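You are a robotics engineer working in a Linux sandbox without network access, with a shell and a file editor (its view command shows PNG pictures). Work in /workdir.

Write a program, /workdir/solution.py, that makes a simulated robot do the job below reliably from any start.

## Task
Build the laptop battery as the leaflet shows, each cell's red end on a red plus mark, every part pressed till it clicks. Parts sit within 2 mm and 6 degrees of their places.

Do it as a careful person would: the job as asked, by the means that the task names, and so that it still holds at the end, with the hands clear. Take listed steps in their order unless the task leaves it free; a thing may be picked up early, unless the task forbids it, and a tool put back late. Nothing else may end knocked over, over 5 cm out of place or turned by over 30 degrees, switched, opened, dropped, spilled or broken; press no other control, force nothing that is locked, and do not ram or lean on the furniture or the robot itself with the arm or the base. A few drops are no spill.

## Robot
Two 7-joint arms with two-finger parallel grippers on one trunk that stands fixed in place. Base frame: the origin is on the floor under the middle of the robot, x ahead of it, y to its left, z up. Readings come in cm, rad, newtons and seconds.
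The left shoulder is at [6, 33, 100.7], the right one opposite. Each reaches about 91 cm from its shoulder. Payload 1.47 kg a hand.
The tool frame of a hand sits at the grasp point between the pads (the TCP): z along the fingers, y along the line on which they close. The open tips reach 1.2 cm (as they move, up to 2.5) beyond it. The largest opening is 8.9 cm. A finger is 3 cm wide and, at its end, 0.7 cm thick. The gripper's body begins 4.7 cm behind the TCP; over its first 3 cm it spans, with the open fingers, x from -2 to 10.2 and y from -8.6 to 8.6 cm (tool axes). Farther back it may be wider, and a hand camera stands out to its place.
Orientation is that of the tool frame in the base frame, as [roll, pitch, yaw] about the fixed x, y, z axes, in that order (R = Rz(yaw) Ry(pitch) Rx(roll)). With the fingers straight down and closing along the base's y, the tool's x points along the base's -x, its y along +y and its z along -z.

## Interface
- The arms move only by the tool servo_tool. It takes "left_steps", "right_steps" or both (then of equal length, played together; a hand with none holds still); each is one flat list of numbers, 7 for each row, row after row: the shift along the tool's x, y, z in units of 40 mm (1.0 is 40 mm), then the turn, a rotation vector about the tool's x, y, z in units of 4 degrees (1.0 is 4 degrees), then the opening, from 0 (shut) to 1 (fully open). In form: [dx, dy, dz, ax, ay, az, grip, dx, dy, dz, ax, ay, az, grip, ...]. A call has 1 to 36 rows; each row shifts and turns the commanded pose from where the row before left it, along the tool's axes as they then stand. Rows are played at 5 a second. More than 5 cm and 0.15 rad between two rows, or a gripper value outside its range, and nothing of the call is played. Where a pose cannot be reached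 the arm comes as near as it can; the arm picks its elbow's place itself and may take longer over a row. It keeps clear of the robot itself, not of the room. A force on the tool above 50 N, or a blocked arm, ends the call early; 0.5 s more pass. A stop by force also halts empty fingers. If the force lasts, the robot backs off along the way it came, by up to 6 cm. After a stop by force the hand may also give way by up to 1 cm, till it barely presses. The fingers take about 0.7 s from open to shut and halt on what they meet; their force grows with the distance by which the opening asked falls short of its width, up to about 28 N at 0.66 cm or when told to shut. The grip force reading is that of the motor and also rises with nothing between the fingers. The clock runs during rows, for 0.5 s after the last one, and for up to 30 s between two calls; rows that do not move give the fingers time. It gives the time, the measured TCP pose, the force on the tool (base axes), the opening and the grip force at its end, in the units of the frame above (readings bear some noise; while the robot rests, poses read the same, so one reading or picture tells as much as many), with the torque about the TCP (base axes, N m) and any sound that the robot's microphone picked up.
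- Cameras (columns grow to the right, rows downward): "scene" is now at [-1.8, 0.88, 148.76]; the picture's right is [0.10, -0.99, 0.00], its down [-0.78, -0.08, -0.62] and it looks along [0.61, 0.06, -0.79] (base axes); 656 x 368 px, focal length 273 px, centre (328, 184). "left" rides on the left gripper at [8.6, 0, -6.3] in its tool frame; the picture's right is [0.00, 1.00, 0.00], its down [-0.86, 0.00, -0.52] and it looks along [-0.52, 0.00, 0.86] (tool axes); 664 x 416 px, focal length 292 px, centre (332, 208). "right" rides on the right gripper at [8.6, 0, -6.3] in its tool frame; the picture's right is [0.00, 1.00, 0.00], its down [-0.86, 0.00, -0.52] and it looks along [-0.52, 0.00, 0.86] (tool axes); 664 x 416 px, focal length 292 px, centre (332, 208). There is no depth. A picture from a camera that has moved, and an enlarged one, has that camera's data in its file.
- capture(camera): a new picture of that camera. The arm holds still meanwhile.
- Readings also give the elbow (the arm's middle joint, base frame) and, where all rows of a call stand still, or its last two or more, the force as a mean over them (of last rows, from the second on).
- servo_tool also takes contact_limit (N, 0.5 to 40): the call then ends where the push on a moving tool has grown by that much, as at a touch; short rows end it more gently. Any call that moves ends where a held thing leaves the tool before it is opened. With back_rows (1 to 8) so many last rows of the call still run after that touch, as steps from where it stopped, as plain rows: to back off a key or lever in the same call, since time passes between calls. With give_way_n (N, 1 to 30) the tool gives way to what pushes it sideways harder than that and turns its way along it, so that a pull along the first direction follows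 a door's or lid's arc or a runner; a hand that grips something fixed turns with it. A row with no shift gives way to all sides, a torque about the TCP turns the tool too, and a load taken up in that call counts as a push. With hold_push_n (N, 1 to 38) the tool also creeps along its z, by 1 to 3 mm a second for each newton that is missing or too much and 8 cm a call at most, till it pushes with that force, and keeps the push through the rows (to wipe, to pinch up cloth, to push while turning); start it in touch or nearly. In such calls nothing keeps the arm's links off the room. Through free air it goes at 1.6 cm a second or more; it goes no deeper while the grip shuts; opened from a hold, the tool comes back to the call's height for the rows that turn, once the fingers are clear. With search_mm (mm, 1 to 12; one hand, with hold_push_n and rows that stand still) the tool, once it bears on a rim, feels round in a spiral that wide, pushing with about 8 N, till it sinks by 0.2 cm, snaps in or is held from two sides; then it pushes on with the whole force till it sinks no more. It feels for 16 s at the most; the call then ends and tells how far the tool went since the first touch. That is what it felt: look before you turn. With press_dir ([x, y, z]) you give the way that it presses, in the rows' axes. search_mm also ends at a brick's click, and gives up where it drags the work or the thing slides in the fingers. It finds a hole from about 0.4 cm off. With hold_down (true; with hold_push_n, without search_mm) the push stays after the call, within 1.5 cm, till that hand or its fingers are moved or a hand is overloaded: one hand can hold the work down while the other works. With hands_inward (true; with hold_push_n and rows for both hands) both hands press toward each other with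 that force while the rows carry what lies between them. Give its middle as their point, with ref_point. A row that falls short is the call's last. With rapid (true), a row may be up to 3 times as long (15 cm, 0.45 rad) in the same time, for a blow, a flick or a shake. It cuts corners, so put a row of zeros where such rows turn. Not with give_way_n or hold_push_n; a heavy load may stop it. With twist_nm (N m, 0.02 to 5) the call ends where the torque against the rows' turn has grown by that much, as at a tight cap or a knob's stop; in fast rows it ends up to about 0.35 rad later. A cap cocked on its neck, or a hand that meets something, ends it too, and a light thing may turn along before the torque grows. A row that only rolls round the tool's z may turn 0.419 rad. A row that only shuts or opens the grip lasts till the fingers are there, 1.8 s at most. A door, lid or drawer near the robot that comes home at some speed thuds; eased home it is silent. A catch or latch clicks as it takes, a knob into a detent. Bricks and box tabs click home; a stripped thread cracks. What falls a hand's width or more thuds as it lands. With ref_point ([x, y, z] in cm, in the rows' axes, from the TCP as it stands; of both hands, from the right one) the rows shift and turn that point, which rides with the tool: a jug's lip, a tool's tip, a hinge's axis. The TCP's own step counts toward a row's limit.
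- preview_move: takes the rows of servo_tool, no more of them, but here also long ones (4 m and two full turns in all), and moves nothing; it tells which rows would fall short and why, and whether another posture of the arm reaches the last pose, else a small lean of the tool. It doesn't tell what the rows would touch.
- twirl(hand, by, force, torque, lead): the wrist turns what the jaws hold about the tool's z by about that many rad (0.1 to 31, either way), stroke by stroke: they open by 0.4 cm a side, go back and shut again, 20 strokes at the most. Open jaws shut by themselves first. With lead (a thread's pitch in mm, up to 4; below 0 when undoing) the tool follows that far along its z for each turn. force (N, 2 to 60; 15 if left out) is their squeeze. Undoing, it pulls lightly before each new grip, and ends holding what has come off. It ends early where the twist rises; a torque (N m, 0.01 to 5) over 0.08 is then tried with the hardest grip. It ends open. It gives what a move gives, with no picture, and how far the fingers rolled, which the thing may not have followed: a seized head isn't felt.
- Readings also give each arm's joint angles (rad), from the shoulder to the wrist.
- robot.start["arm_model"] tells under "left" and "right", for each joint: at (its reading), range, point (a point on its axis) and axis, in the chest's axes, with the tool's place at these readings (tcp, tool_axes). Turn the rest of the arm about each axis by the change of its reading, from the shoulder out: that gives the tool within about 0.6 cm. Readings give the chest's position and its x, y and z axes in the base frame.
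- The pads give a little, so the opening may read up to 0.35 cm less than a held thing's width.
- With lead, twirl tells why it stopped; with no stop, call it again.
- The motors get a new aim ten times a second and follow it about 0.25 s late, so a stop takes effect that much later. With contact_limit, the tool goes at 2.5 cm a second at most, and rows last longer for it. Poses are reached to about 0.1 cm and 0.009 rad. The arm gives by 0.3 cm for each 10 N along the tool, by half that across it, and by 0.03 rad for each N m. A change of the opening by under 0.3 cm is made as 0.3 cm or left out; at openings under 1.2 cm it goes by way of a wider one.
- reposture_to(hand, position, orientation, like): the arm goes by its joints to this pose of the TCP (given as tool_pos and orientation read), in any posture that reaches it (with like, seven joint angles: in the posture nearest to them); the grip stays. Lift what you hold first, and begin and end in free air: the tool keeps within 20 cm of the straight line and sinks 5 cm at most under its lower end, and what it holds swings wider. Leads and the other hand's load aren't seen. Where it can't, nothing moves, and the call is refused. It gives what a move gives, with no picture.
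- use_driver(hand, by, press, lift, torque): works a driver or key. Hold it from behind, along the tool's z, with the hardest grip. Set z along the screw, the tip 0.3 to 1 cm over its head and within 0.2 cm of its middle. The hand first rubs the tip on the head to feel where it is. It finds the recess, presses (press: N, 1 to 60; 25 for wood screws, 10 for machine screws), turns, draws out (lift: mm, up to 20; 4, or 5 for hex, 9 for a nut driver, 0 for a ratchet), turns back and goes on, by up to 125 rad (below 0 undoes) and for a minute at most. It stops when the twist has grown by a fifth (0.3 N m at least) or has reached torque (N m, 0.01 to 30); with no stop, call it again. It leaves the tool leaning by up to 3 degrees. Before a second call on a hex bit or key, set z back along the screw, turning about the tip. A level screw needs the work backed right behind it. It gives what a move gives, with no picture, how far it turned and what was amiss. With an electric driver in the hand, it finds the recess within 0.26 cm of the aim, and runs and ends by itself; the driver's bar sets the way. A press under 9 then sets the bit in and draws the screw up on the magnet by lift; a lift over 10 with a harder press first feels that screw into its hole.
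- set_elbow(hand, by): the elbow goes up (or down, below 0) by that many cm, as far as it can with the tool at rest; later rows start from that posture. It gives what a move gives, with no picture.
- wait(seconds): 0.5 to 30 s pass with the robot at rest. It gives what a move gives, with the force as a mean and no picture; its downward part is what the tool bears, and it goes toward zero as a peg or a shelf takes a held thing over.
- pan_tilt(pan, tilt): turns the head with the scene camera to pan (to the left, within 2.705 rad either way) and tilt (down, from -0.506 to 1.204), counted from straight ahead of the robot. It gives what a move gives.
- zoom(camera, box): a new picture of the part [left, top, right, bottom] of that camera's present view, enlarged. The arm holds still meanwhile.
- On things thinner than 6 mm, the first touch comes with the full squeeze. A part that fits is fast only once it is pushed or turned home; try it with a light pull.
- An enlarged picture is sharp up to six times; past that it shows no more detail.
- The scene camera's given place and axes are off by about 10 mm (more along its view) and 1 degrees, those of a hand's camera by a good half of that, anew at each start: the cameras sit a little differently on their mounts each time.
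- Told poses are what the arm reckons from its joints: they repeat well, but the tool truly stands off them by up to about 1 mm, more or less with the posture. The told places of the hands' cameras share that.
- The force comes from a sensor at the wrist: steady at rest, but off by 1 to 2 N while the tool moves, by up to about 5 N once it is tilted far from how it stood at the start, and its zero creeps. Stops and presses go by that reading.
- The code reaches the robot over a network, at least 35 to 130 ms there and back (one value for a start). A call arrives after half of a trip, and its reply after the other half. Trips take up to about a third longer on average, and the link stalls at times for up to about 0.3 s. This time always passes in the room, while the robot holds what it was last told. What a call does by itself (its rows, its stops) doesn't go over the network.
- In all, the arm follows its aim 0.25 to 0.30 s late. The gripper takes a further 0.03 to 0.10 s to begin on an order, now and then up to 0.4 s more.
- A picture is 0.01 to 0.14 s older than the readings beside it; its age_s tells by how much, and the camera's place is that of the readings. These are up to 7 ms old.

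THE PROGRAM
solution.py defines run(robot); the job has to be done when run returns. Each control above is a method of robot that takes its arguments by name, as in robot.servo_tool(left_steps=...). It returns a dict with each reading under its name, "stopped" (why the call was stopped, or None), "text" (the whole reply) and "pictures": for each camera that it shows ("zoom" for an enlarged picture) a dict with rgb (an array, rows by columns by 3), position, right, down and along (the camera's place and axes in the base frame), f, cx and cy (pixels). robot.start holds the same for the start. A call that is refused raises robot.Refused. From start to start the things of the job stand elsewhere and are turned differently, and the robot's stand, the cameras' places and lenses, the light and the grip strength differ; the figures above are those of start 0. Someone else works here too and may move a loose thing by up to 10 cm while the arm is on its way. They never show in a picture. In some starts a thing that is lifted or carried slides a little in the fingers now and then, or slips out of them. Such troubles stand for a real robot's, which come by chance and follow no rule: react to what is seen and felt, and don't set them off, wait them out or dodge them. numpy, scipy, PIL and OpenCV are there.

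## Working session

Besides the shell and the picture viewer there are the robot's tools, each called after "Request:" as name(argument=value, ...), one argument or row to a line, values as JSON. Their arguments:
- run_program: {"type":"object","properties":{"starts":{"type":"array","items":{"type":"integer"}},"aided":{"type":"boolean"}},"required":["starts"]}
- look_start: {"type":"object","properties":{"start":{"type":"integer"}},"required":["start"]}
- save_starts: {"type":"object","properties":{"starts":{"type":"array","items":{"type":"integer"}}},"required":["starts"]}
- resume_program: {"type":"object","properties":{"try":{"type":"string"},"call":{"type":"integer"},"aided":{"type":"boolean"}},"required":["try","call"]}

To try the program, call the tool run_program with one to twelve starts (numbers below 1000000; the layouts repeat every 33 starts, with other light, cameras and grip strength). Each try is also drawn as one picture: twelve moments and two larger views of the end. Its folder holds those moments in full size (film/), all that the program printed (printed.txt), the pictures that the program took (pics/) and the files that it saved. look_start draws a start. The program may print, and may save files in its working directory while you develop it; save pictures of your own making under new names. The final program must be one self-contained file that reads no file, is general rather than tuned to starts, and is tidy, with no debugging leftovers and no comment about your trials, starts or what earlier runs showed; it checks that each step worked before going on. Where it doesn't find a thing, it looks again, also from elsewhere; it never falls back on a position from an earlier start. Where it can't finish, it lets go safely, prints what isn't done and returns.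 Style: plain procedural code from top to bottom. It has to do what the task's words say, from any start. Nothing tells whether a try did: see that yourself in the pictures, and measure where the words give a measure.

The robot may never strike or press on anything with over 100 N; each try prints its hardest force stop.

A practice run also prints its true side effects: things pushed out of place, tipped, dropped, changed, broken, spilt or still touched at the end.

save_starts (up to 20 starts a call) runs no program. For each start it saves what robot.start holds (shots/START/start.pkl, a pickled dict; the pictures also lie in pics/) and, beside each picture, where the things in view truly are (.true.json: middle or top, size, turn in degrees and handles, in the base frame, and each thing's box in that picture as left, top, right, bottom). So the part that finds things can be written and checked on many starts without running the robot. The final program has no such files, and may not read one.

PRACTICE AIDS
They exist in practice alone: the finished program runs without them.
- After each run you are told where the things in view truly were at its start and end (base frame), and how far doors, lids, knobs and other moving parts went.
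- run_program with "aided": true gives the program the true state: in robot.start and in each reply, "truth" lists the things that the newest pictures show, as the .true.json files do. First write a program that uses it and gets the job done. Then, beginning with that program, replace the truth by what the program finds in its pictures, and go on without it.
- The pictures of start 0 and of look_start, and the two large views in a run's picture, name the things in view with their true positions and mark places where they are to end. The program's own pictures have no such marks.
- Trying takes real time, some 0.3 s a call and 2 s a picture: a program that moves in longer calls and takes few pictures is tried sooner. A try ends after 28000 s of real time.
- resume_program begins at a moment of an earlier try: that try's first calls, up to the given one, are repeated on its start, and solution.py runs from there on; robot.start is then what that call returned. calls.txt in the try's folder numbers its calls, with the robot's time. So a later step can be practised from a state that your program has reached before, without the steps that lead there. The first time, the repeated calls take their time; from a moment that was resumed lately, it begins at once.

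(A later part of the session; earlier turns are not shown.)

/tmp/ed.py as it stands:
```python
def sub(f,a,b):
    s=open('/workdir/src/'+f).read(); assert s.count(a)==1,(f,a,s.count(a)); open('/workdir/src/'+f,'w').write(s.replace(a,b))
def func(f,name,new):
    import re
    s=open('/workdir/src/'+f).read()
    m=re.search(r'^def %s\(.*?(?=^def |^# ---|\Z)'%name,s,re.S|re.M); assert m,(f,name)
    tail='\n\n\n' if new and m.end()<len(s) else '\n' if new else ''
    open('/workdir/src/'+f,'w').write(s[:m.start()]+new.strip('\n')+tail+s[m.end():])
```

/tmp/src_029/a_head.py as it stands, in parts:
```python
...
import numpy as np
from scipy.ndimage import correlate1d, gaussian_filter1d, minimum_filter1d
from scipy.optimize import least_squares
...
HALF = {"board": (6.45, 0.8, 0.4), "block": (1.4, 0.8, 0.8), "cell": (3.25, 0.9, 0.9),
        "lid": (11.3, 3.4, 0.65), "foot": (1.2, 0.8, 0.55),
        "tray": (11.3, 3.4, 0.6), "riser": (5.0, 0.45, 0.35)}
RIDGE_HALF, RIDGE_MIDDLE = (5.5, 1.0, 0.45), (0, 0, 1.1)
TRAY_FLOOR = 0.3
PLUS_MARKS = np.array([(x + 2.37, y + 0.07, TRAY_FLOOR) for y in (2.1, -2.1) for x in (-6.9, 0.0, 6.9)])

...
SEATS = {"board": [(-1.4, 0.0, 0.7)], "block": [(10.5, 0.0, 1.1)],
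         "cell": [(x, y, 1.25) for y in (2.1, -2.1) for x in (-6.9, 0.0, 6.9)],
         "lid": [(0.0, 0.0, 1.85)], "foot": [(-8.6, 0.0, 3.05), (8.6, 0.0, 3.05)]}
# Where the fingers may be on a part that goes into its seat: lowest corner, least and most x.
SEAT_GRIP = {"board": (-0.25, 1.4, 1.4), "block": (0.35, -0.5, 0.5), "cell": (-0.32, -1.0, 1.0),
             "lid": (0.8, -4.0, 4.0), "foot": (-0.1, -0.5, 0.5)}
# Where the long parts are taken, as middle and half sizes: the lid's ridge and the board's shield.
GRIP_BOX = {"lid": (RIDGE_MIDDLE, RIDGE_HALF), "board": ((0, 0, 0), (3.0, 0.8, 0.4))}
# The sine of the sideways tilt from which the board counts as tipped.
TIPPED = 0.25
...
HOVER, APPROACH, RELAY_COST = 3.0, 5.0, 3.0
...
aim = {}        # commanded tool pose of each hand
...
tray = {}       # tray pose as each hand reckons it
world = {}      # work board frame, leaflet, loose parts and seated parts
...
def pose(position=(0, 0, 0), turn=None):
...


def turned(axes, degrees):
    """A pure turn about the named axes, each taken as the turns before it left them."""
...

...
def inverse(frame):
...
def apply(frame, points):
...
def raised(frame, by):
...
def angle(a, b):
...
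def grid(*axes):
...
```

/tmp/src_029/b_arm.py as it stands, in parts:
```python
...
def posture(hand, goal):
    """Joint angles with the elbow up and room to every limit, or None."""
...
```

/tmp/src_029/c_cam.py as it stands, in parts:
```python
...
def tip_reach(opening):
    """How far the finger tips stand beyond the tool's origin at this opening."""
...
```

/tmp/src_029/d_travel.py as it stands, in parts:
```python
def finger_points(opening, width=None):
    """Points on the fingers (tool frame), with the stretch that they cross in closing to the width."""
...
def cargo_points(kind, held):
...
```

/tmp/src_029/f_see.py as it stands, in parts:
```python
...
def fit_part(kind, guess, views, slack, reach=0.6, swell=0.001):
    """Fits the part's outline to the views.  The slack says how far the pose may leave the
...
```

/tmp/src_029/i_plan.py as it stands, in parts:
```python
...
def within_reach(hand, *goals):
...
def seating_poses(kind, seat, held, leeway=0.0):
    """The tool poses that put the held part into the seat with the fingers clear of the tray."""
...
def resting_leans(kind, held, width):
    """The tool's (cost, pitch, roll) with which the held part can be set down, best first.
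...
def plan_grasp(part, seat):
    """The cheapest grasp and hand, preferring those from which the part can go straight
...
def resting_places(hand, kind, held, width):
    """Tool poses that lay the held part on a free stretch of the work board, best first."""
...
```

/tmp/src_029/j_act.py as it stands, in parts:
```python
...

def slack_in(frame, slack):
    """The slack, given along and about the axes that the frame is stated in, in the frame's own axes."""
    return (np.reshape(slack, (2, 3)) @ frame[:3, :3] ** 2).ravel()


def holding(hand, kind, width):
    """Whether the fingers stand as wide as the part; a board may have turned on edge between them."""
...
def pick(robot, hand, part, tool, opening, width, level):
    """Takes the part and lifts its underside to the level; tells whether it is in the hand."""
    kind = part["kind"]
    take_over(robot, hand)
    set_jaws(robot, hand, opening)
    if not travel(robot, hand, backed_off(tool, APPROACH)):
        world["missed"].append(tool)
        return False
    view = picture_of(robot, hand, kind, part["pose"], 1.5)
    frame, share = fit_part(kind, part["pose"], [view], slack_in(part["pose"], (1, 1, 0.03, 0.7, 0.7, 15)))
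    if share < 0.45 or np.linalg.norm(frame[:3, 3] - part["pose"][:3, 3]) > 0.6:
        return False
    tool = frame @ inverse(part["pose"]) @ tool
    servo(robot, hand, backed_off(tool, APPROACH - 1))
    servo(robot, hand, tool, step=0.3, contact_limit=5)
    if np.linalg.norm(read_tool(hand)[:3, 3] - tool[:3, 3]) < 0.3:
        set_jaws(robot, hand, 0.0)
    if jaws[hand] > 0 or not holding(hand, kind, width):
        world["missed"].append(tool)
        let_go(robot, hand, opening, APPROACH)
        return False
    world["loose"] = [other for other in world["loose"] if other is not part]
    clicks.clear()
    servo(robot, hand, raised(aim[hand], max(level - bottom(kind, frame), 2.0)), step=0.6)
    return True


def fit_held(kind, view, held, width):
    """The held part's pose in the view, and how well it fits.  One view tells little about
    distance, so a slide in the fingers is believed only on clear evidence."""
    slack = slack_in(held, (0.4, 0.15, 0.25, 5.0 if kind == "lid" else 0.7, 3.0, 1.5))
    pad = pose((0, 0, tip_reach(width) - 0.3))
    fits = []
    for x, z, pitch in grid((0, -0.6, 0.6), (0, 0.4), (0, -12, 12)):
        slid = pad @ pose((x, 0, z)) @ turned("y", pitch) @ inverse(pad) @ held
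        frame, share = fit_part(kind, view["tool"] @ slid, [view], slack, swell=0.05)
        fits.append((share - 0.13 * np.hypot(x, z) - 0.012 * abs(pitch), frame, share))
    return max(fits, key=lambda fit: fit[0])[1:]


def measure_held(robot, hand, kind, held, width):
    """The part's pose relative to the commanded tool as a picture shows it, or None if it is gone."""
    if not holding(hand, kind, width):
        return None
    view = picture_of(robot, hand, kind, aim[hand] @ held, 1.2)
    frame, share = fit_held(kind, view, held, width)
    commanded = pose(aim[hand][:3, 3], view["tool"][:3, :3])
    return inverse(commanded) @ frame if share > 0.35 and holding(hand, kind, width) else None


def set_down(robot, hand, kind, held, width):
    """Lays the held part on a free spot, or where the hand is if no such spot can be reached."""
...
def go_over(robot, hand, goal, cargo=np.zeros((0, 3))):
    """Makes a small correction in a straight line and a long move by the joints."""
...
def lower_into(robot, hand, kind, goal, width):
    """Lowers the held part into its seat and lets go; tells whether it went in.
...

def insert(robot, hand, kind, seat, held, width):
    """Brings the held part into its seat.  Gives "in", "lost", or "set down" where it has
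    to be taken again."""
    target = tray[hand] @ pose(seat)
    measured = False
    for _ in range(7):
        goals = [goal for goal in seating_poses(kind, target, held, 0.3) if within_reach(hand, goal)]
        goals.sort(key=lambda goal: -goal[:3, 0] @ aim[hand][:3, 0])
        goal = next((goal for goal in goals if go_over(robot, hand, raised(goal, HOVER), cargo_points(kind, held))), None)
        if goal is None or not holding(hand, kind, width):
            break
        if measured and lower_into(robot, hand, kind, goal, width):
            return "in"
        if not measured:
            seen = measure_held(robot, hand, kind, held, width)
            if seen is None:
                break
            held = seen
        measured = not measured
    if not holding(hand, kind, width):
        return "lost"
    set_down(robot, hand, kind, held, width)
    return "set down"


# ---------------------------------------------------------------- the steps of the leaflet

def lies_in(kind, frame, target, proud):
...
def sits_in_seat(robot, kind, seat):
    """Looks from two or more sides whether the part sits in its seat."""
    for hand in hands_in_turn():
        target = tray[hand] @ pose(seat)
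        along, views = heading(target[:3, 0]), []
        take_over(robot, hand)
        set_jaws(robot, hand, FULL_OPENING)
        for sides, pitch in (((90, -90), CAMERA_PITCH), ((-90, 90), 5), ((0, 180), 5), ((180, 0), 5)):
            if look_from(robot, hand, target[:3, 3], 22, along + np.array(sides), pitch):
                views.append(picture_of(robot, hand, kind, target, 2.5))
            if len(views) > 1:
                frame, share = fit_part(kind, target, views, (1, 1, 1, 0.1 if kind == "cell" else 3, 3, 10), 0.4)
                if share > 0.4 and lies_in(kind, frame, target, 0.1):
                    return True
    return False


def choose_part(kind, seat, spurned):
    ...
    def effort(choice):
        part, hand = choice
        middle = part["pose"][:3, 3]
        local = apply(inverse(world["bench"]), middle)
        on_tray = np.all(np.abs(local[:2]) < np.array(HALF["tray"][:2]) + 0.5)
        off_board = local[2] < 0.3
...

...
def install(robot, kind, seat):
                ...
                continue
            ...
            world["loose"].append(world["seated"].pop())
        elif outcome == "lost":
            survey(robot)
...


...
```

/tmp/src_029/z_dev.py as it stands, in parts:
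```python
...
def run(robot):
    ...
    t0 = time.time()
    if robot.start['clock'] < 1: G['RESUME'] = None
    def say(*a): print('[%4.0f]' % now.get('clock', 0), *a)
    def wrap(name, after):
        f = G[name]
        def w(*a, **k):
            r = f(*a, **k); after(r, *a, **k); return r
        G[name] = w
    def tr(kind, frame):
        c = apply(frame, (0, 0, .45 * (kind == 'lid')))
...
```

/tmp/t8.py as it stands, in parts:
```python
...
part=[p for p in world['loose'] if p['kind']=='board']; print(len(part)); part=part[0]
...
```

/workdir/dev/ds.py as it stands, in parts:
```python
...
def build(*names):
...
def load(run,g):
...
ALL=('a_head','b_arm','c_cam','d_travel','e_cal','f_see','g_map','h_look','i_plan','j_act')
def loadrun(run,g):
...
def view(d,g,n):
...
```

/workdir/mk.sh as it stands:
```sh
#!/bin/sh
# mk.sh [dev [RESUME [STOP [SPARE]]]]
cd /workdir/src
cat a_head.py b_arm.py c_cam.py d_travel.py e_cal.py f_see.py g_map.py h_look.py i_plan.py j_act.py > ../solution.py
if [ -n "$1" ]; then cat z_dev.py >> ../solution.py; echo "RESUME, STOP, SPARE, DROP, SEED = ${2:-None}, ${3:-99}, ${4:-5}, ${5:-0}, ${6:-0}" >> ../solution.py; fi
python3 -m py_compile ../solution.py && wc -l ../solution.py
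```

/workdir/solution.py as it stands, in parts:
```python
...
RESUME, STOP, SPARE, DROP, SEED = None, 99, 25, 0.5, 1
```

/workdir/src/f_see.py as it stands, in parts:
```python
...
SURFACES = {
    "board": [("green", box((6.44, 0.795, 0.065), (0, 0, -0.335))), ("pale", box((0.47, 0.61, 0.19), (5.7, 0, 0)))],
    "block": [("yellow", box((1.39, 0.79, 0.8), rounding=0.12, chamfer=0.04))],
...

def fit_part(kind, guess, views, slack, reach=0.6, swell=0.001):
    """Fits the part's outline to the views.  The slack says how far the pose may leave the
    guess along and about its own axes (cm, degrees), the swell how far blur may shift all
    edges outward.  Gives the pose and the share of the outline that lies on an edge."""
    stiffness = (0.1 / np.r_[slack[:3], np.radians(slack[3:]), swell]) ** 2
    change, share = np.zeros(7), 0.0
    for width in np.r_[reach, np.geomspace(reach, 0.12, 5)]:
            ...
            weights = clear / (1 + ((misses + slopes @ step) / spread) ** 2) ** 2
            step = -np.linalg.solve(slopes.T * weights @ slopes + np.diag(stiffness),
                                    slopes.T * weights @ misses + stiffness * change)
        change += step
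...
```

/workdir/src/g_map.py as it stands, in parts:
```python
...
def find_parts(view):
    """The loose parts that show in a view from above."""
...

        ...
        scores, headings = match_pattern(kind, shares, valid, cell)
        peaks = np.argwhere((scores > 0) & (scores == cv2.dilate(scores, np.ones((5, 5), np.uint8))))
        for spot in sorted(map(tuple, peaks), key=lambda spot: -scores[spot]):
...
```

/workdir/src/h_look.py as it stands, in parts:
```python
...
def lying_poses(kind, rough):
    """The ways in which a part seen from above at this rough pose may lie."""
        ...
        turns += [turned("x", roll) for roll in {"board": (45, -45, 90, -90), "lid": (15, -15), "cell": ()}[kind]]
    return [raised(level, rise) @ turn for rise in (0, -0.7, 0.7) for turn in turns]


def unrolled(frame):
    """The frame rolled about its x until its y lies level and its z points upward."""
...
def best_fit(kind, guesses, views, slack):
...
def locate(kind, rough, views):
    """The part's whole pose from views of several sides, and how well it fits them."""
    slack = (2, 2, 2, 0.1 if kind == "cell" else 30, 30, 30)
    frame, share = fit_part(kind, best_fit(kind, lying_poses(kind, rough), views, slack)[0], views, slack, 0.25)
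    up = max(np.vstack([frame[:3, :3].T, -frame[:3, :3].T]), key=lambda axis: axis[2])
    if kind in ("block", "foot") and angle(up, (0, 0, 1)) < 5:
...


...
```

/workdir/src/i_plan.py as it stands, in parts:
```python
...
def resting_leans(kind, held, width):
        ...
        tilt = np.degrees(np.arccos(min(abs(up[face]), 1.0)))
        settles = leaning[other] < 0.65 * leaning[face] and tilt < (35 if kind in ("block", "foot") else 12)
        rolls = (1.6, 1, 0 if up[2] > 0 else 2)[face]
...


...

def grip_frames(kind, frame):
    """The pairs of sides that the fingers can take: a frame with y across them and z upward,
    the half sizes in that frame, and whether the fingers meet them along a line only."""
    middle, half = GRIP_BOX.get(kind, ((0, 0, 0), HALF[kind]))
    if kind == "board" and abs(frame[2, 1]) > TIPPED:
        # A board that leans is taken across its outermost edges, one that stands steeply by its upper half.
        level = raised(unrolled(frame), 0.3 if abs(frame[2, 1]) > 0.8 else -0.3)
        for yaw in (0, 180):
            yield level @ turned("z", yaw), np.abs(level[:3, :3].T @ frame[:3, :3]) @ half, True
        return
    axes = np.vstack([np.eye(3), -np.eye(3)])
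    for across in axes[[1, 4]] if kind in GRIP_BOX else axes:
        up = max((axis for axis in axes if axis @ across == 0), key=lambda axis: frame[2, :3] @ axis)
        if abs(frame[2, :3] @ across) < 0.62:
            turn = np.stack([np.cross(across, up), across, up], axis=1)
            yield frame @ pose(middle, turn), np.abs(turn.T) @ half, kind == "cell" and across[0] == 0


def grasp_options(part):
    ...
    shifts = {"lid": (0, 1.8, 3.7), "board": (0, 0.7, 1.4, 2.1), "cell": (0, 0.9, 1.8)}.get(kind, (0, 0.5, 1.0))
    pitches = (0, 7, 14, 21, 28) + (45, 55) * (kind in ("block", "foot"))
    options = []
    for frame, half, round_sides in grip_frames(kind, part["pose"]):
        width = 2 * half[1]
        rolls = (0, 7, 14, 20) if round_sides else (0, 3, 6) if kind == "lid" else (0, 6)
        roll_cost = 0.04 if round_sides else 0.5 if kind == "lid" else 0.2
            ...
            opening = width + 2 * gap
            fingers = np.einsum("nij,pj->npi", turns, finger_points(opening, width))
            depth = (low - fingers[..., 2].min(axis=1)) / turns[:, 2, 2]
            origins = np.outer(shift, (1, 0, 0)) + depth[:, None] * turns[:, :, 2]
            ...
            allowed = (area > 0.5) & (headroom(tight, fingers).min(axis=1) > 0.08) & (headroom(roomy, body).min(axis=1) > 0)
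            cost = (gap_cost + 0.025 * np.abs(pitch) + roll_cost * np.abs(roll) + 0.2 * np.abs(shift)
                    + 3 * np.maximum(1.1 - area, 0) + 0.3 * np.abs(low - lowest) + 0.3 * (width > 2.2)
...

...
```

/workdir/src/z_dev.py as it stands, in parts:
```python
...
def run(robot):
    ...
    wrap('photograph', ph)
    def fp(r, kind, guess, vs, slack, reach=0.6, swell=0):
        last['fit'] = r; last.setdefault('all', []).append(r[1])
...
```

```bash
cd /tmp; cat > e31.py <<'E'
from ed import *
# cell detection threshold
sub('g_map.py','''        peaks = np.argwhere((scores > 0) & (scores == cv2.dilate(scores, np.ones((5, 5), np.uint8))))''',
'''        highest = scores == cv2.dilate(scores, np.ones((5, 5), np.uint8))
        peaks = np.argwhere(highest & (scores > (0.15 if kind == "cell" else 0)))''')
sub('h_look.py','''for rise in (0, -0.7, 0.7) for turn in turns]''','''for rise in (0, -0.7, 0.7, 1.4) for turn in turns]''')
sub('h_look.py','''    frame, share = fit_part(kind, best_fit(kind, lying_poses(kind, rough), views, slack)[0], views, slack, 0.25)
''','''    frame = best_fit(kind, lying_poses(kind, rough), views, slack)[0]
    if kind == "board" and abs(frame[2, 1]) > TIPPED:
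        # Seen on edge, the board's ends and faces are easily mixed up.
        flips = [pose((x, 0, PLATE_LEVEL)) @ turned("xz", [roll, yaw]) @ pose((0, 0, -PLATE_LEVEL))
                 for x, roll, yaw in grid((0, -1.2, 1.2), (0, 180), (0, 180))]
        frame = best_fit(kind, [frame @ flip for flip in flips], views, slack)[0]
    frame, share = fit_part(kind, frame, views, slack, 0.25)
''')
sub('a_head.py','''TRAY_FLOOR = 0.3
''','''SHIELD_HALF, SHIELD_MIDDLE, PLATE_LEVEL = (2.0, 0.8, 0.335), (0, 0, 0.065), -0.335
TRAY_FLOOR = 0.3
''')
sub('f_see.py','(0, 0, -0.335))','(0, 0, PLATE_LEVEL))')
# full stiffness matrix
sub('f_see.py','''def fit_part(kind, guess, views, slack, reach=0.6, swell=0.001):
    """Fits the part's outline to the views.  The slack says how far the pose may leave the
    guess along and about its own axes (cm, degrees), the swell how far blur may shift all
    edges outward.  Gives the pose and the share of the outline that lies on an edge."""
    stiffness = (0.1 / np.r_[slack[:3], np.radians(slack[3:]), swell]) ** 2
''','''def fit_part(kind, guess, views, slack, reach=0.6, swell=0.001, axes=None):
    """Fits the part's outline to the views.  The slack says how far the pose may leave the
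    guess along and about its own or the given axes (cm, degrees), the swell how far blur may
    shift all edges outward.  Gives the pose and the share of the outline that lies on an edge."""
    turn = np.eye(3) if axes is None else axes[:3, :3].T @ guess[:3, :3]
    springs = np.diag(0.1 / np.r_[slack[:3], np.radians(slack[3:]), swell]) @ block_diag(turn, turn, 1)
    stiffness = springs.T @ springs
''')
sub('f_see.py','''slopes + np.diag(stiffness),
                                    slopes.T * weights @ misses + stiffness * change)''','''slopes + stiffness,
                                    slopes.T * weights @ misses + stiffness @ change)''')
sub('a_head.py','from scipy.ndimage','from scipy.linalg import block_diag\nfrom scipy.ndimage')
func('j_act.py','slack_in','')
sub('j_act.py','''slack_in(part["pose"], (1, 1, 0.03, 0.7, 0.7, 15)))''','''(1, 1, 0.03, 0.7, 0.7, 15), axes=world["bench"])''')
sub('j_act.py','''slack = slack_in(held, (0.4, 0.15, 0.25, 5.0 if kind == "lid" else 0.7, 3.0, 1.5))''','''slack = (0.4, 0.15, 0.25, 5.0 if kind == "lid" else 0.7, 3.0, 1.5)''')
sub('j_act.py','''[view], slack, swell=0.05)''','''[view], slack, swell=0.05, axes=view["tool"])''')
sub('z_dev.py','reach=0.6, swell=0):','reach=0.6, swell=0, axes=None):')
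# shield grasp
func('i_plan.py','grip_frames','''
def grip_frames(kind, frame):
    """The pairs of sides that the fingers can take: a frame with y across them and z upward,
    the half sizes in that frame, and whether the fingers meet them along a line only."""
    axes = np.vstack([np.eye(3), -np.eye(3)])
    for middle, half, ways in GRIPS.get(kind, [((0, 0, 0), HALF[kind], "xyz")]):
        if kind == "board" and ways == "y" and abs(frame[2, 1]) > TIPPED:
            # A leaning board is taken across its outermost edges, a steep one by its upper half.
            level = raised(unrolled(frame), 0.3 if abs(frame[2, 1]) > 0.8 else -0.3)
            for yaw in (0, 180):
                yield level @ turned("z", yaw), np.abs(level[:3, :3].T @ frame[:3, :3]) @ half, True
            continue
        for name, across in zip("xyzxyz", axes):
            up = max((axis for axis in axes if axis @ across == 0), key=lambda axis: frame[2, :3] @ axis)
            if name in ways and abs(frame[2, :3] @ across) < 0.62:
                turn = np.stack([np.cross(across, up), across, up], axis=1)
                yield frame @ pose(middle, turn), np.abs(turn.T) @ half, kind == "cell" and name != "x"
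''')
sub('a_head.py','''# Where the long parts are taken, as middle and half sizes: the lid's ridge and the board's shield.
GRIP_BOX = {"lid": (RIDGE_MIDDLE, RIDGE_HALF), "board": ((0, 0, 0), (3.0, 0.8, 0.4))}''',
'''# Where the long parts are taken: middle, half sizes, and the axes along which the fingers may close.
GRIPS = {"lid": [(RIDGE_MIDDLE, RIDGE_HALF, "y")],
         "board": [((0, 0, 0), (3.0, 0.8, 0.4), "y"), (SHIELD_MIDDLE, SHIELD_HALF, "x")]}''')
sub('i_plan.py','''(45, 55) * (kind in ("block", "foot"))
''','''(45, 55) * (kind in ("board", "block", "foot"))
''')
sub('i_plan.py','''            fingers = np.einsum("nij,pj->npi", turns, finger_points(opening, width))
''','''            fingers = np.einsum("nij,pj->npi", turns, finger_points(opening, narrowest))
''')
sub('i_plan.py','''        rolls = (0, 7, 14, 20) if''','''        narrowest = 2 * HALF[kind][2] if round_sides else width
        rolls = (0, 7, 14, 20) if''')
sub('i_plan.py','''            cost = (gap_cost''','''            if kind == "board" and width > 3:
                allowed &= apply(inverse(part["pose"]), fingers)[..., 2].min(axis=1) > PLATE_LEVEL + 0.13
            cost = (gap_cost''')
sub('i_plan.py','''tilt < (35 if kind in ("block", "foot") else 12)''','''tilt < (12 if kind in ("cell", "lid") else 35)''')
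sub('j_act.py','''np.array(HALF["tray"][:2]) + 0.5)''','''np.array(HALF["tray"][:2]) + HALF[kind][0])''')
E
python3 e31.py; cat t6.py t8.py; grep -n "" /workdir/runs/029_start42/calls.txt | sed -n 92,112p
```

```text
import sys,time; sys.path.insert(0,'/workdir/dev')
from ds import *
for name,top,vs in (('024_start39',11,(12,11,8)),('024_start34',12,(13,14)),('024_start35',12,(13,14))):
    g=build(*ALL); d=loadrun(name,g); globals().update(g)
    world['missed']=[]; world['laid']=[]
    p=[p for p in find_parts(view(d,g,top)) if p['kind']=='board'][0]
    f,s=locate('board',p['pose'],[view(d,g,n) for n in vs])
    part={'kind':'board','pose':f}; rest=[p for p in world['loose'] if p['kind']!='board']; world['loose']=rest+[part]
    print(name,np.round((inverse(world['bench'])@f)[:3],2).tolist(),s)
    t=time.time(); r=plan_grasp(part,SEATS['board'][0])
    if r is None: print('NONE'); continue
    hand,tool,opening,width,held=r
    print(hand,'w %.2f o %.2f'%(width,opening),'lean %.0f'%angle(-tool[:3,2],(0,0,1)),'tip',np.round(apply(inverse(world['bench'])@tool,(0,0,tip_reach(width))),2),resting_leans('board',held,width),seating_poses('board',tray[hand],held,0.3),'%.1fs'%(time.time()-t))
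    world['loose']=rest
    for tl in resting_places(hand,'board',held,width):
        print('    place',np.round((inverse(world['bench'])@tl@held)[:3,3],1),'lean %.0f'%angle(-tl[:3,2],(0,0,1)),'up',np.round((tl@held)[2,:3],2),'j',np.round(posture(hand,tl),2)); break
import sys,time; sys.path.insert(0,'/workdir/dev')
from ds import *
g=build(*ALL); d=loadrun('026_start34',g); globals().update(g)
part=[p for p in world['loose'] if p['kind']=='board']; print(len(part)); part=part[0]
print(np.round(inverse(world['bench'])@part['pose'],2))
o=grasp_options(part); print(len(o))
for f,h,r in grip_frames('board',part['pose']): print(np.round(inverse(world['bench'])@f,2),h)
print([(p['kind'],np.round((inverse(world['bench'])@p['pose'])[:3,3],1)) for p in world['loose']])
92:92 129.6 s servo_tool
93:93 133.0 s servo_tool
94:94 134.3 s servo_tool
95:95 135.9 s servo_tool
96:96 137.3 s servo_tool
97:97 138.1 s reposture_to
98:98 139.2 s servo_tool
99:99 140.3 s servo_tool
100:100 141.3 s servo_tool
101:101 143.4 s servo_tool
102:102 145.5 s reposture_to
103:103 146.3 s servo_tool
104:104 146.4 s capture
105:105 150.8 s reposture_to
106:106 151.6 s servo_tool
107:107 151.7 s capture
108:108 156.1 s reposture_to
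109:109 156.9 s servo_tool
110:110 159.1 s reposture_to
111:111 159.9 s servo_tool
112:112 160.0 s capture
```

```bash
cd /tmp; cat > t11.py <<'E'
import sys,time; sys.path.insert(0,'/workdir/dev')
from ds import *
for name,top,vs in (('029_start42',13,(14,15,16)),('029_start46',13,(14,15,16)),('029_start48',13,(14,15,16)),('029_start49',13,(14,15,16)),('024_start39',11,(12,11,8)),('024_start34',12,(13,14)),('024_start35',12,(13,14))):
    g=build(*ALL); d=loadrun(name,g); globals().update(g)
    import pickle,glob
    world.update(pickle.load(open(sorted(glob.glob('/workdir/runs/%s*/snap0.pkl'%name))[0],'rb'))['world'])
    world['missed']=[]; world['laid']=[]
    P=[p for p in find_parts(view(d,g,top)) if p['kind']=='board']
    p=P[0] if P else {'pose':d['views'][vs[-1]]['guess']}
    t=time.time(); f,s=locate('board',p['pose'],[view(d,g,n) for n in vs]); t=time.time()-t
    T=[t for t in d['views'][vs[-1]]['truth'] if t['name'].split()[-1]=='board' and 'work' not in t['name']]
    part={'kind':'board','pose':f}; rest=[p for p in world['loose'] if p['kind']!='board']; world['loose']=rest+[part]
    print(name,len(P),np.round((inverse(world['bench'])@f)[:3],2).tolist(),round(s,2),'%.1fs'%t,'ERR',np.round(f[:3,3]-T[0]['centre'],2))
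    t=time.time(); r=plan_grasp(part,SEATS['board'][0])
    if r is None: print('NONE'); continue
    hand,tool,opening,width,held=r
    print('  ',hand,'w %.2f o %.2f'%(width,opening),'lean %.0f'%angle(-tool[:3,2],(0,0,1)),'tip',np.round(apply(inverse(world['bench'])@tool,(0,0,tip_reach(width))),2),'in part',np.round(apply(inverse(held),(0,0,tip_reach(width))),2),np.round(resting_leans('board',held,width)[:3],1).tolist(),len(seating_poses('board',tray[hand],held,0.3)),'%.1fs'%(time.time()-t))
    world['loose']=rest
    for tl in resting_places(hand,'board',held,width):
        print('    place',np.round((inverse(world['bench'])@tl@held)[:3,3],1),'lean %.0f'%angle(-tl[:3,2],(0,0,1)),'up',np.round((tl@held)[2,:3],2),'j',np.round(posture(hand,tl),2)); break
E
python3 t11.py
```

```text
029_start42 1 [[1.0, -0.01, 0.0, -1.34], [0.01, 1.0, -0.04, -4.77], [-0.0, 0.04, 1.0, 0.39]] 0.63 2.8s ERR [-0.06 -0.1  -0.02]
   left w 4.00 o 5.20 lean 2 tip [-1.34 -5.46  0.01] in part [ 0.   -0.7  -0.36] [[0.3, 0.0, 0.0], [0.8, -5.0, 0.0], [1.3, -10.0, 0.0]] 0 1.4s
    place [  0.  -14.    0.4] lean 0 up [-0.  0.  1.] j [ 0.6   0.09  0.    2.6  -0.    0.45  0.6 ]
029_start46 0 [[1.0, -0.0, 0.01, -1.33], [0.01, 0.0, -1.0, -4.66], [0.0, 1.0, 0.0, 0.62]] 0.65 3.3s ERR [ 0.08  0.08 -0.23]
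   left w 4.00 o 5.20 lean 0 tip [-1.32 -6.13 -0.  ] in part [ 0.   -0.63  1.47] [[2.6, 65.0, 0.0], [3.0, 60.0, 0.0], [8.0, 0.0, 0.0]] 0 1.4s
    place [  1.5 -14.    0.7] lean 65 up [-0.    0.42  0.91] j [ 0.77  0.47  0.    2.34 -2.22  0.91  2.85]
029_start48 1 [[1.0, -0.01, 0.02, -1.71], [0.02, 0.47, -0.88, -4.13], [0.0, 0.88, 0.47, 0.98]] 0.72 3.6s ERR [ 0.05 -0.02  0.05]
   left w 1.46 o 2.66 lean 0 tip [-1.01 -4.12  0.82] in part [ 0.7  -0.14 -0.08] [[0.0, 0.0, -35.0]] 0 1.7s
    place [-16.5 -11.    1.1] lean 35 up [0.   0.45 0.89] j [ 0.67  0.12  0.    2.6  -1.78  0.37 -2.35]
029_start49 1 [[1.0, 0.03, -0.0, -1.31], [-0.03, 1.0, -0.04, -4.91], [-0.0, 0.04, 1.0, 0.46]] 0.65 2.3s ERR [ 0.05 -0.07  0.  ]
   left w 4.00 o 5.20 lean 2 tip [-1.33 -5.6   0.08] in part [ 0.   -0.7  -0.36] [[0.3, 0.0, 0.0], [0.8, 5.0, 0.0], [1.3, 10.0, 0.0]] 0 1.0s
    place [ 12.  -12.    0.4] lean 0 up [ 0. -0.  1.] j [ 0.44  0.85  0.4   1.42 -0.37  0.94 -2.73]
024_start39 1 [[1.0, -0.02, -0.04, -1.15], [0.04, -0.01, 1.0, 0.45], [-0.02, -1.0, -0.01, 1.14]] 0.61 2.7s ERR [-0.04 -0.28  0.01]
   left w 0.81 o 2.01 lean 15 tip [-0.53  0.47  1.14] in part [ 0.62 -0.01 -0.  ] [[0.0, 0.0, 35.0]] 0 1.5s
    place [-16.5 -14.    2.1] lean 35 up [ 0.2  -0.8   0.57] j [0.32 0.7  0.   1.58 0.18 1.45 1.82]
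024_start34 1 [[1.0, 0.04, -0.03, -1.48], [-0.04, 0.46, -0.88, 0.42], [-0.03, 0.88, 0.47, 1.3]] 0.79 2.3s ERR [-0.03 -0.07 -0.14]
   left w 1.45 o 2.65 lean 1 tip [-0.78  0.39  1.33] in part [0.69 0.03 0.02] [[0.0, 0.0, -35.0]] 0 1.5s
    place [ 10.5 -12.    0.9] lean 35 up [-0.    0.46  0.89] j [ 0.96  0.66  0.    1.76 -0.85  0.87 -2.62]
024_start35 1 [[1.0, -0.0, 0.0, -1.36], [-0.0, 0.79, 0.61, -0.16], [-0.0, -0.61, 0.79, 1.21]] 0.76 2.5s ERR [ 0.03 -0.15  0.09]
   left w 1.75 o 2.95 lean 0 tip [ 0.04 -0.16  0.63] in part [ 1.4   0.35 -0.45] [[0.0, 0.0, 35.0]] 0 1.4s
    place [-12.  -10.    1.5] lean 35 up [-0.   -0.05  1.  ] j [ 0.59  0.91  0.    1.25 -0.26  1.55  1.19]
```

```bash
cd /tmp; cat > e32.py <<'E'
from ed import *
func('d_travel.py','finger_points','''
def finger_points(opening, width=None):
    """Points on the fingers (tool frame), with the stretch that they cross in closing to the width."""
    tip, gap = tip_reach(opening), opening / 2
    inner = gap if width is None else width / 2 + 0.1
    ends = grid(np.linspace(-1.6, 1.6, 9), np.linspace(inner, gap + 0.65, 6))
    finger = np.vstack([np.c_[ends, [tip_reach(2 * min(y, gap)) for y in ends[:, 1]]],
                        grid((-1.6, 1.6), (gap, gap + 0.65), tip - np.array([0.5, 1.0, 2.0, 3.0])),
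                        grid(np.linspace(-1.0, 1.0, 5), (gap + 1.0, gap + 1.3), (tip - 0.9,))])
    return np.vstack([finger, finger * (1, -1, 1)])
''')
E
python3 e32.py; python3 t11.py; cd /workdir; for s in 42 46 48; do grep -n "reposture_to" runs/029_start$s/calls.txt | awk -F'[: ]' '$3>135 && $3<165' | head -4 | tr '\n' ';'; echo; done
```

```text
029_start42 1 [[1.0, -0.01, 0.0, -1.34], [0.01, 1.0, -0.04, -4.77], [-0.0, 0.04, 1.0, 0.39]] 0.63 3.0s ERR [-0.06 -0.1  -0.02]
   left w 4.00 o 5.20 lean 2 tip [-1.34 -5.47  0.17] in part [-0.  -0.7 -0.2] [[0.0, 0.0, 0.0], [0.4, 5.0, 0.0], [0.6, -5.0, 0.0]] 0 1.2s
    place [  0.  -14.    0.4] lean 0 up [-0. -0.  1.] j [ 0.58  0.12  0.    2.56 -0.    0.47  0.58]
029_start46 0 [[1.0, -0.0, 0.01, -1.33], [0.01, 0.0, -1.0, -4.66], [0.0, 1.0, 0.0, 0.62]] 0.65 3.7s ERR [ 0.08  0.08 -0.23]
   left w 4.00 o 5.20 lean 0 tip [-1.32 -6.13  0.15] in part [ 0.   -0.47  1.47] [[2.6, 65.0, 0.0], [3.0, 60.0, 0.0], [8.0, 0.0, 0.0]] 0 1.7s
    place [  1.5 -14.    0.7] lean 65 up [-0.    0.42  0.91] j [ 0.77  0.47  0.    2.35 -2.22  0.91  2.85]
029_start48 1 [[1.0, -0.01, 0.02, -1.71], [0.02, 0.47, -0.88, -4.13], [0.0, 0.88, 0.47, 0.98]] 0.72 4.2s ERR [ 0.05 -0.02  0.05]
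   left w 4.00 o 5.20 lean 28 tip [-1.68 -5.76  1.04] in part [-0.   -0.72  1.47] [[2.6, 65.0, 0.0], [3.0, 60.0, 0.0], [8.1, 0.0, 0.0]] 0 2.1s
    place [-16.5 -11.    0.7] lean 65 up [-0.    0.42  0.91] j [ 0.38  1.05  0.    1.23  0.37  1.95 -2.83]
029_start49 1 [[1.0, 0.03, -0.0, -1.31], [-0.03, 1.0, -0.04, -4.91], [-0.0, 0.04, 1.0, 0.46]] 0.65 3.0s ERR [ 0.05 -0.07  0.  ]
   left w 4.00 o 5.20 lean 2 tip [-1.33 -5.6   0.24] in part [ 0.  -0.7 -0.2] [[0.0, 0.0, 0.0], [0.4, 5.0, 0.0], [0.6, -5.0, 0.0]] 0 1.5s
    place [ 12.  -12.    0.4] lean 0 up [ 0. -0.  1.] j [ 0.44  0.85  0.4   1.42 -0.37  0.94 -2.73]
024_start39 1 [[1.0, -0.02, -0.04, -1.15], [0.04, -0.01, 1.0, 0.45], [-0.02, -1.0, -0.01, 1.14]] 0.61 3.3s ERR [-0.04 -0.28  0.01]
   left w 0.81 o 2.01 lean 15 tip [-0.53  0.47  1.14] in part [ 0.62 -0.01 -0.  ] [[0.0, 0.0, 35.0]] 0 2.2s
    place [-16.5 -14.    2.1] lean 35 up [ 0.2  -0.8   0.57] j [0.32 0.7  0.   1.58 0.18 1.45 1.82]
024_start34 1 [[1.0, 0.04, -0.03, -1.48], [-0.04, 0.46, -0.88, 0.42], [-0.03, 0.88, 0.47, 1.3]] 0.79 3.3s ERR [-0.03 -0.07 -0.14]
   left w 1.45 o 2.65 lean 6 tip [-0.03  0.36  1.07] in part [ 1.45 -0.18 -0.09] [[0.0, 0.0, -35.0]] 0 2.4s
    place [ 10.5 -12.    1.4] lean 35 up [-0.1   0.45  0.89] j [ 0.95  0.64  0.    1.79 -0.86  0.86 -2.61]
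024_start35 1 [[1.0, -0.0, 0.0, -1.36], [-0.0, 0.79, 0.61, -0.16], [-0.0, -0.61, 0.79, 1.21]] 0.76 3.5s ERR [ 0.03 -0.15  0.09]
   left w 1.75 o 2.95 lean 0 tip [ 0.04 -0.16  0.46] in part [ 1.4   0.46 -0.59] [[0.0, 0.0, 35.0]] 0 2.2s
    place [ 0.  -6.   1.4] lean 35 up [-0.   -0.05  1.  ] j [ 0.7   0.59  0.    1.93 -1.25  0.4   0.25]
97:97 138.1 s reposture_to;102:102 145.5 s reposture_to;105:105 150.8 s reposture_to;108:108 156.1 s reposture_to;
97:97 138.5 s reposture_to;102:102 145.2 s reposture_to;105:105 149.8 s reposture_to;108:108 154.1 s reposture_to;
90:90 141.1 s reposture_to;98:98 151.7 s reposture_to;103:103 159.2 s reposture_to;106:106 164.3 s reposture_to;
```

```bash
cd /tmp; cat > e33.py <<'E'
from ed import *
sub('a_head.py','"cell": (-0.32, -1.0, 1.0)','"cell": (-0.32, -1.0, 0.2)')
sub('h_look.py','''    frame = best_fit(kind, lying_poses(kind, rough), views, slack)[0]
    if kind == "board" and abs(frame[2, 1]) > TIPPED:
        # Seen on edge, the board's ends and faces are easily mixed up.
        flips = [pose((x, 0, PLATE_LEVEL)) @ turned("xz", [roll, yaw]) @ pose((0, 0, -PLATE_LEVEL))
                 for x, roll, yaw in grid((0, -1.2, 1.2), (0, 180), (0, 180))]
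        frame = best_fit(kind, [frame @ flip for flip in flips], views, slack)[0]
''','''    frame, share = best_fit(kind, lying_poses(kind, rough), views, slack)
    if kind == "cell" and share < 0.7 or kind == "board" and abs(frame[2, 1]) > TIPPED:
        # Among other cells, or on edge, a long part's ends and faces are easily mixed up.
        flips = [pose((x, 0, PLATE_LEVEL)) @ turned("xz", [roll, yaw]) @ pose((0, 0, -PLATE_LEVEL))
                 for x, roll, yaw in grid((0, -1.2, 1.2), (0, 180), (0, 180))]
        frame = best_fit(kind, [frame @ flip for flip in flips], views, slack)[0]
''')
func('j_act.py','insert','''
def insert(robot, hand, kind, seat, held, width):
    """Brings the held part into its seat.  Gives "in", "set down" where it has to be taken
    another way, or "amiss" where it was lost or did not go in."""
    target = tray[hand] @ pose(seat)
    measured, tried = False, False
    for _ in range(5):
        goals = [goal for goal in seating_poses(kind, target, held, 0.3) if within_reach(hand, goal)]
        goals.sort(key=lambda goal: -goal[:3, 0] @ aim[hand][:3, 0])
        cargo = cargo_points(kind, held)
        goal = next((goal for goal in goals if go_over(robot, hand, raised(goal, HOVER), cargo)), None)
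        if goal is None or not holding(hand, kind, width):
            break
        if measured:
            if lower_into(robot, hand, kind, goal, width):
                return "in"
            measured, tried = False, True
        else:
            seen = measure_held(robot, hand, kind, held, width)
            if seen is None:
                break
            held, measured = seen, True
    if not holding(hand, kind, width):
        return "amiss"
    set_down(robot, hand, kind, held, width)
    return "amiss" if tried else "set down"
''')
sub('j_act.py','elif outcome == "lost":','elif outcome == "amiss":')
E
python3 e33.py; cat > t12.py <<'E'
import sys,time; sys.path.insert(0,'/workdir/dev')
from ds import *
g=build(*ALL); d=loadrun('029_start44',g); globals().update(g)
world['seated']=world['seated'][:4]
def tr(v,f):
    T=[t for t in v['truth'] if t['name'].split()[-1]=='cell']; t=min(T,key=lambda t:np.linalg.norm(t['centre']-f[:3,3])); return np.round(f[:3,3]-t['centre'],2)
top=view(d,g,55); vs=[view(d,g,n) for n in (56,57)]
for p in find_parts(top):
    if p['kind']=='cell' and np.linalg.norm(p['pose'][:2,3]-(58.5,-13.6))<3:
        f,s=locate('cell',p['pose'],vs); print(tr(top,p['pose']),tr(vs[-1],f),s)
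v=view(d,g,59); f,s=fit_held('cell',v,v['held'],1.8); print(tr(v,f),s)
for x in (-1.2,-0.6,0,0.6,1.2):
    f,s=fit_part('cell',v['tool']@pose((x,0,0))@v['held'],[v],(0.4,0.15,0.25,0.7,3,1.5),swell=0.05,axes=v['tool']); print(x,tr(v,f),s)
E
python3 t12.py; cd /workdir; python3 dev/show.py 029_start44 2 1 55 56 57 59
```

```text
[ 0.02 -0.08 -0.7 ] [-0.02  0.    0.  ] 0.67331803606541
[ 0.02 -1.03  0.03] 0.3893725827163972
-1.2 [0.02 0.21 0.07] 0.17950763442549875
-0.6 [ 0.01 -0.93 -0.08] 0.3780391444735031
0 [ 0.02 -1.03  0.03] 0.3893725827163972
0.6 [ 0.02 -1.14  0.15] 0.38967341350978163
1.2 [ 0.03 -1.74  0.33] 0.21745134618663461
```

View /workdir/pics/m.png

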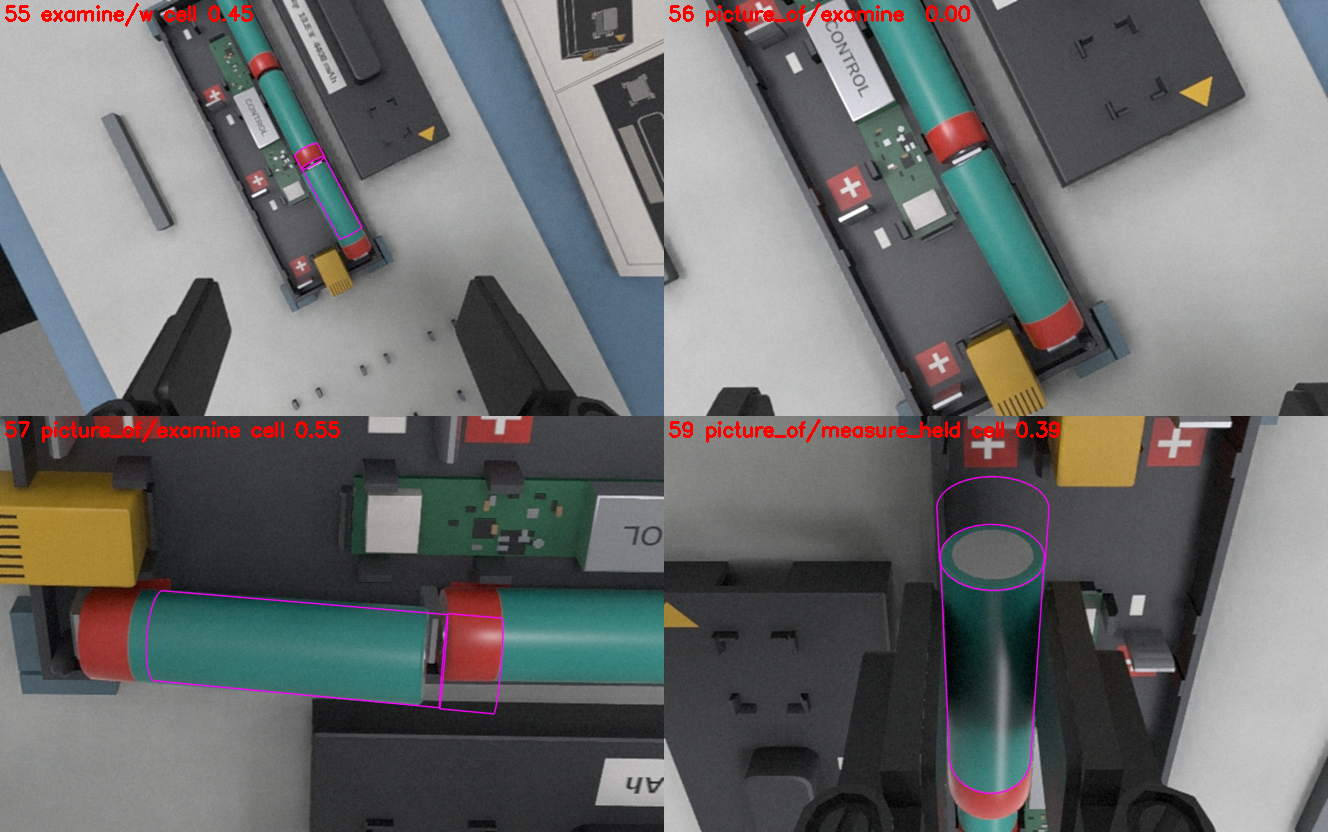

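```bash
cd /workdir; cat > /tmp/st.py <<'E'
import glob,re,collections,numpy as np
S=collections.defaultdict(list)
for f in sorted(glob.glob('runs/0[12]*/printed.txt')):
    if f.split('/')[1][:3]<'016': continue
    kind=None
    for l in open(f):
        m=re.search(r'== step \d+ (\w+)',l)
        if m: kind=m[1]
        for tag,pat in (('exam',r'examine .* ERR .* sh ([\d.]+)'),('pick',r'pick ok sh ([\d.]+)'),('held',r'held v.* sh [\d.]+/([\d.]+)'),('check',r'check v\d+ True .* sh ([\d.]+)')):
            m=re.search(pat,l)
            if m: S[kind,tag].append((float(m[1]),f.split('/')[1][:3]+'_'+f.split('/')[1][9:]))
for k in sorted(S):
    v=sorted(S[k]); print(k,len(v),'med %.2f'%v[len(v)//2][0],v[:5])
E
python3 /tmp/st.py
```

```text
('block', 'check') 33 med 0.91 [(0.88, '021_9'), (0.88, '024_38'), (0.88, '029_51'), (0.89, '017_9'), (0.89, '024_37')]
('block', 'exam') 48 med 0.96 [(0.74, '016_8'), (0.87, '016_5'), (0.88, '016_5'), (0.88, '024_36'), (0.88, '029_43')]
('block', 'held') 40 med 0.99 [(0.93, '016_7'), (0.95, '016_5'), (0.95, '016_5'), (0.95, '016_6'), (0.96, '021_15')]
('block', 'pick') 45 med 0.99 [(0.9, '016_5'), (0.96, '024_33'), (0.97, '021_9'), (0.97, '024_38'), (0.97, '029_45')]
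('board', 'check') 36 med 0.71 [(0.65, '021_16'), (0.67, '017_4'), (0.68, '017_3'), (0.68, '027_34'), (0.69, '016_5')]
('board', 'exam') 160 med 0.68 [(0.53, '029_46'), (0.54, '029_46'), (0.55, '029_46'), (0.56, '029_46'), (0.56, '029_46')]
('board', 'held') 35 med 0.93 [(0.68, '029_51'), (0.69, '021_18'), (0.82, '017_4'), (0.83, '017_1'), (0.83, '021_16')]
('board', 'pick') 52 med 0.76 [(0.53, '029_51'), (0.54, '029_51'), (0.56, '021_18'), (0.64, '029_48'), (0.69, '024_36')]
('cell', 'check') 189 med 0.70 [(0.64, '029_50'), (0.65, '021_19'), (0.65, '024_38'), (0.66, '017_1'), (0.66, '017_12')]
('cell', 'exam') 279 med 0.85 [(0.54, '029_44'), (0.6, '029_41'), (0.6, '029_44'), (0.62, '016_5'), (0.65, '016_7')]
('cell', 'held') 298 med 0.68 [(0.39, '029_44'), (0.39, '029_44'), (0.4, '029_44'), (0.4, '029_44'), (0.55, '029_44')]
('cell', 'pick') 264 med 0.86 [(0.47, '029_44'), (0.52, '024_37'), (0.53, '029_45'), (0.54, '024_33'), (0.61, '029_44')]
('foot', 'check') 54 med 0.87 [(0.79, '021_13'), (0.81, '016_8'), (0.82, '016_7'), (0.84, '017_4'), (0.84, '017_9')]
('foot', 'exam') 95 med 0.90 [(0.76, '016_8'), (0.76, '024_37'), (0.8, '017_1'), (0.8, '017_1'), (0.8, '017_1')]
('foot', 'held') 66 med 0.95 [(0.6, '016_7'), (0.72, '016_7'), (0.77, '017_1'), (0.79, '016_6'), (0.79, '017_1')]
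('foot', 'pick') 85 med 0.91 [(0.74, '020_1'), (0.8, '019_1'), (0.81, '020_1'), (0.83, '019_1'), (0.83, '020_1')]
('lid', 'check') 27 med 0.85 [(0.82, '016_6'), (0.82, '021_13'), (0.82, '024_37'), (0.82, '029_41'), (0.83, '017_1')]
('lid', 'exam') 32 med 0.88 [(0.76, '024_36'), (0.77, '021_14'), (0.8, '017_9'), (0.8, '024_37'), (0.81, '029_47')]
('lid', 'held') 25 med 0.99 [(0.48, '016_5'), (0.92, '016_6'), (0.96, '016_8'), (0.96, '021_19'), (0.97, '016_7')]
('lid', 'pick') 30 med 0.93 [(0.75, '017_9'), (0.76, '021_9'), (0.82, '024_36'), (0.82, '029_51'), (0.83, '029_41')]
```

```bash
cd /tmp; cat > e34.py <<'E'
from ed import *
sub('j_act.py','if share > 0.35 and holding','if share > 0.45 and holding')
sub('j_act.py','if share > 0.4 and lies_in','if share > 0.53 and lies_in')
sub('z_dev.py','''    if robot.start['clock'] < 1: G['RESUME'] = None
''','''    if robot.start['clock'] < 1: G['RESUME'] = None
    if isinstance(RESUME, list):
        import glob
        when = lambda r: float(open(min(glob.glob('/workdir/runs/%s*/calls.txt' % r[0]), key=len)).read().split('\\n')[r[2] - 1].split()[1])
        G['RESUME'] = min(RESUME, key=lambda r: abs(when(r) - robot.start['clock'])); G['STOP'] = RESUME[1] + STOP
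        print('resume', RESUME, when(RESUME), robot.start['clock'])
''')
E
python3 e34.py; cd /workdir; f(){ awk -v t=$2 '$2>=t-3 && $2<=t+4' runs/029_start$1/calls.txt | tr '\n' ';'; echo; }; f 42 141; f 46 141; f 48 155; f 45 1068; f 50 996; f 43 550; f 44 1002
```

```text
97 138.1 s reposture_to;98 139.2 s servo_tool;99 140.3 s servo_tool;100 141.3 s servo_tool;101 143.4 s servo_tool;
97 138.5 s reposture_to;98 139.4 s servo_tool;99 140.4 s servo_tool;100 141.4 s servo_tool;101 142.8 s servo_tool;
99 152.7 s servo_tool;100 153.8 s servo_tool;101 154.8 s servo_tool;102 156.3 s servo_tool;
737 1065.7 s servo_tool;738 1066.7 s servo_tool;739 1067.7 s servo_tool;740 1069.1 s servo_tool;741 1071.6 s reposture_to;
671 993.7 s servo_tool;672 994.8 s servo_tool;673 995.9 s servo_tool;674 997.5 s servo_tool;675 999.3 s reposture_to;
381 547.9 s servo_tool;382 548.9 s servo_tool;383 549.9 s servo_tool;384 551.5 s servo_tool;385 553.7 s reposture_to;
742 999.3 s reposture_to;743 1000.2 s servo_tool;744 1001.2 s servo_tool;745 1002.2 s servo_tool;746 1003.6 s servo_tool;
```

```bash
cd /workdir; ./mk.sh dev "[('029_start42',0,101),('029_start46',0,101),('029_start48',0,102),('029_start45',7,740),('029_start50',7,674),('029_start43',4,384),('029_start44',6,746)]" 1 6
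```

```text
1603 ../solution.py
```

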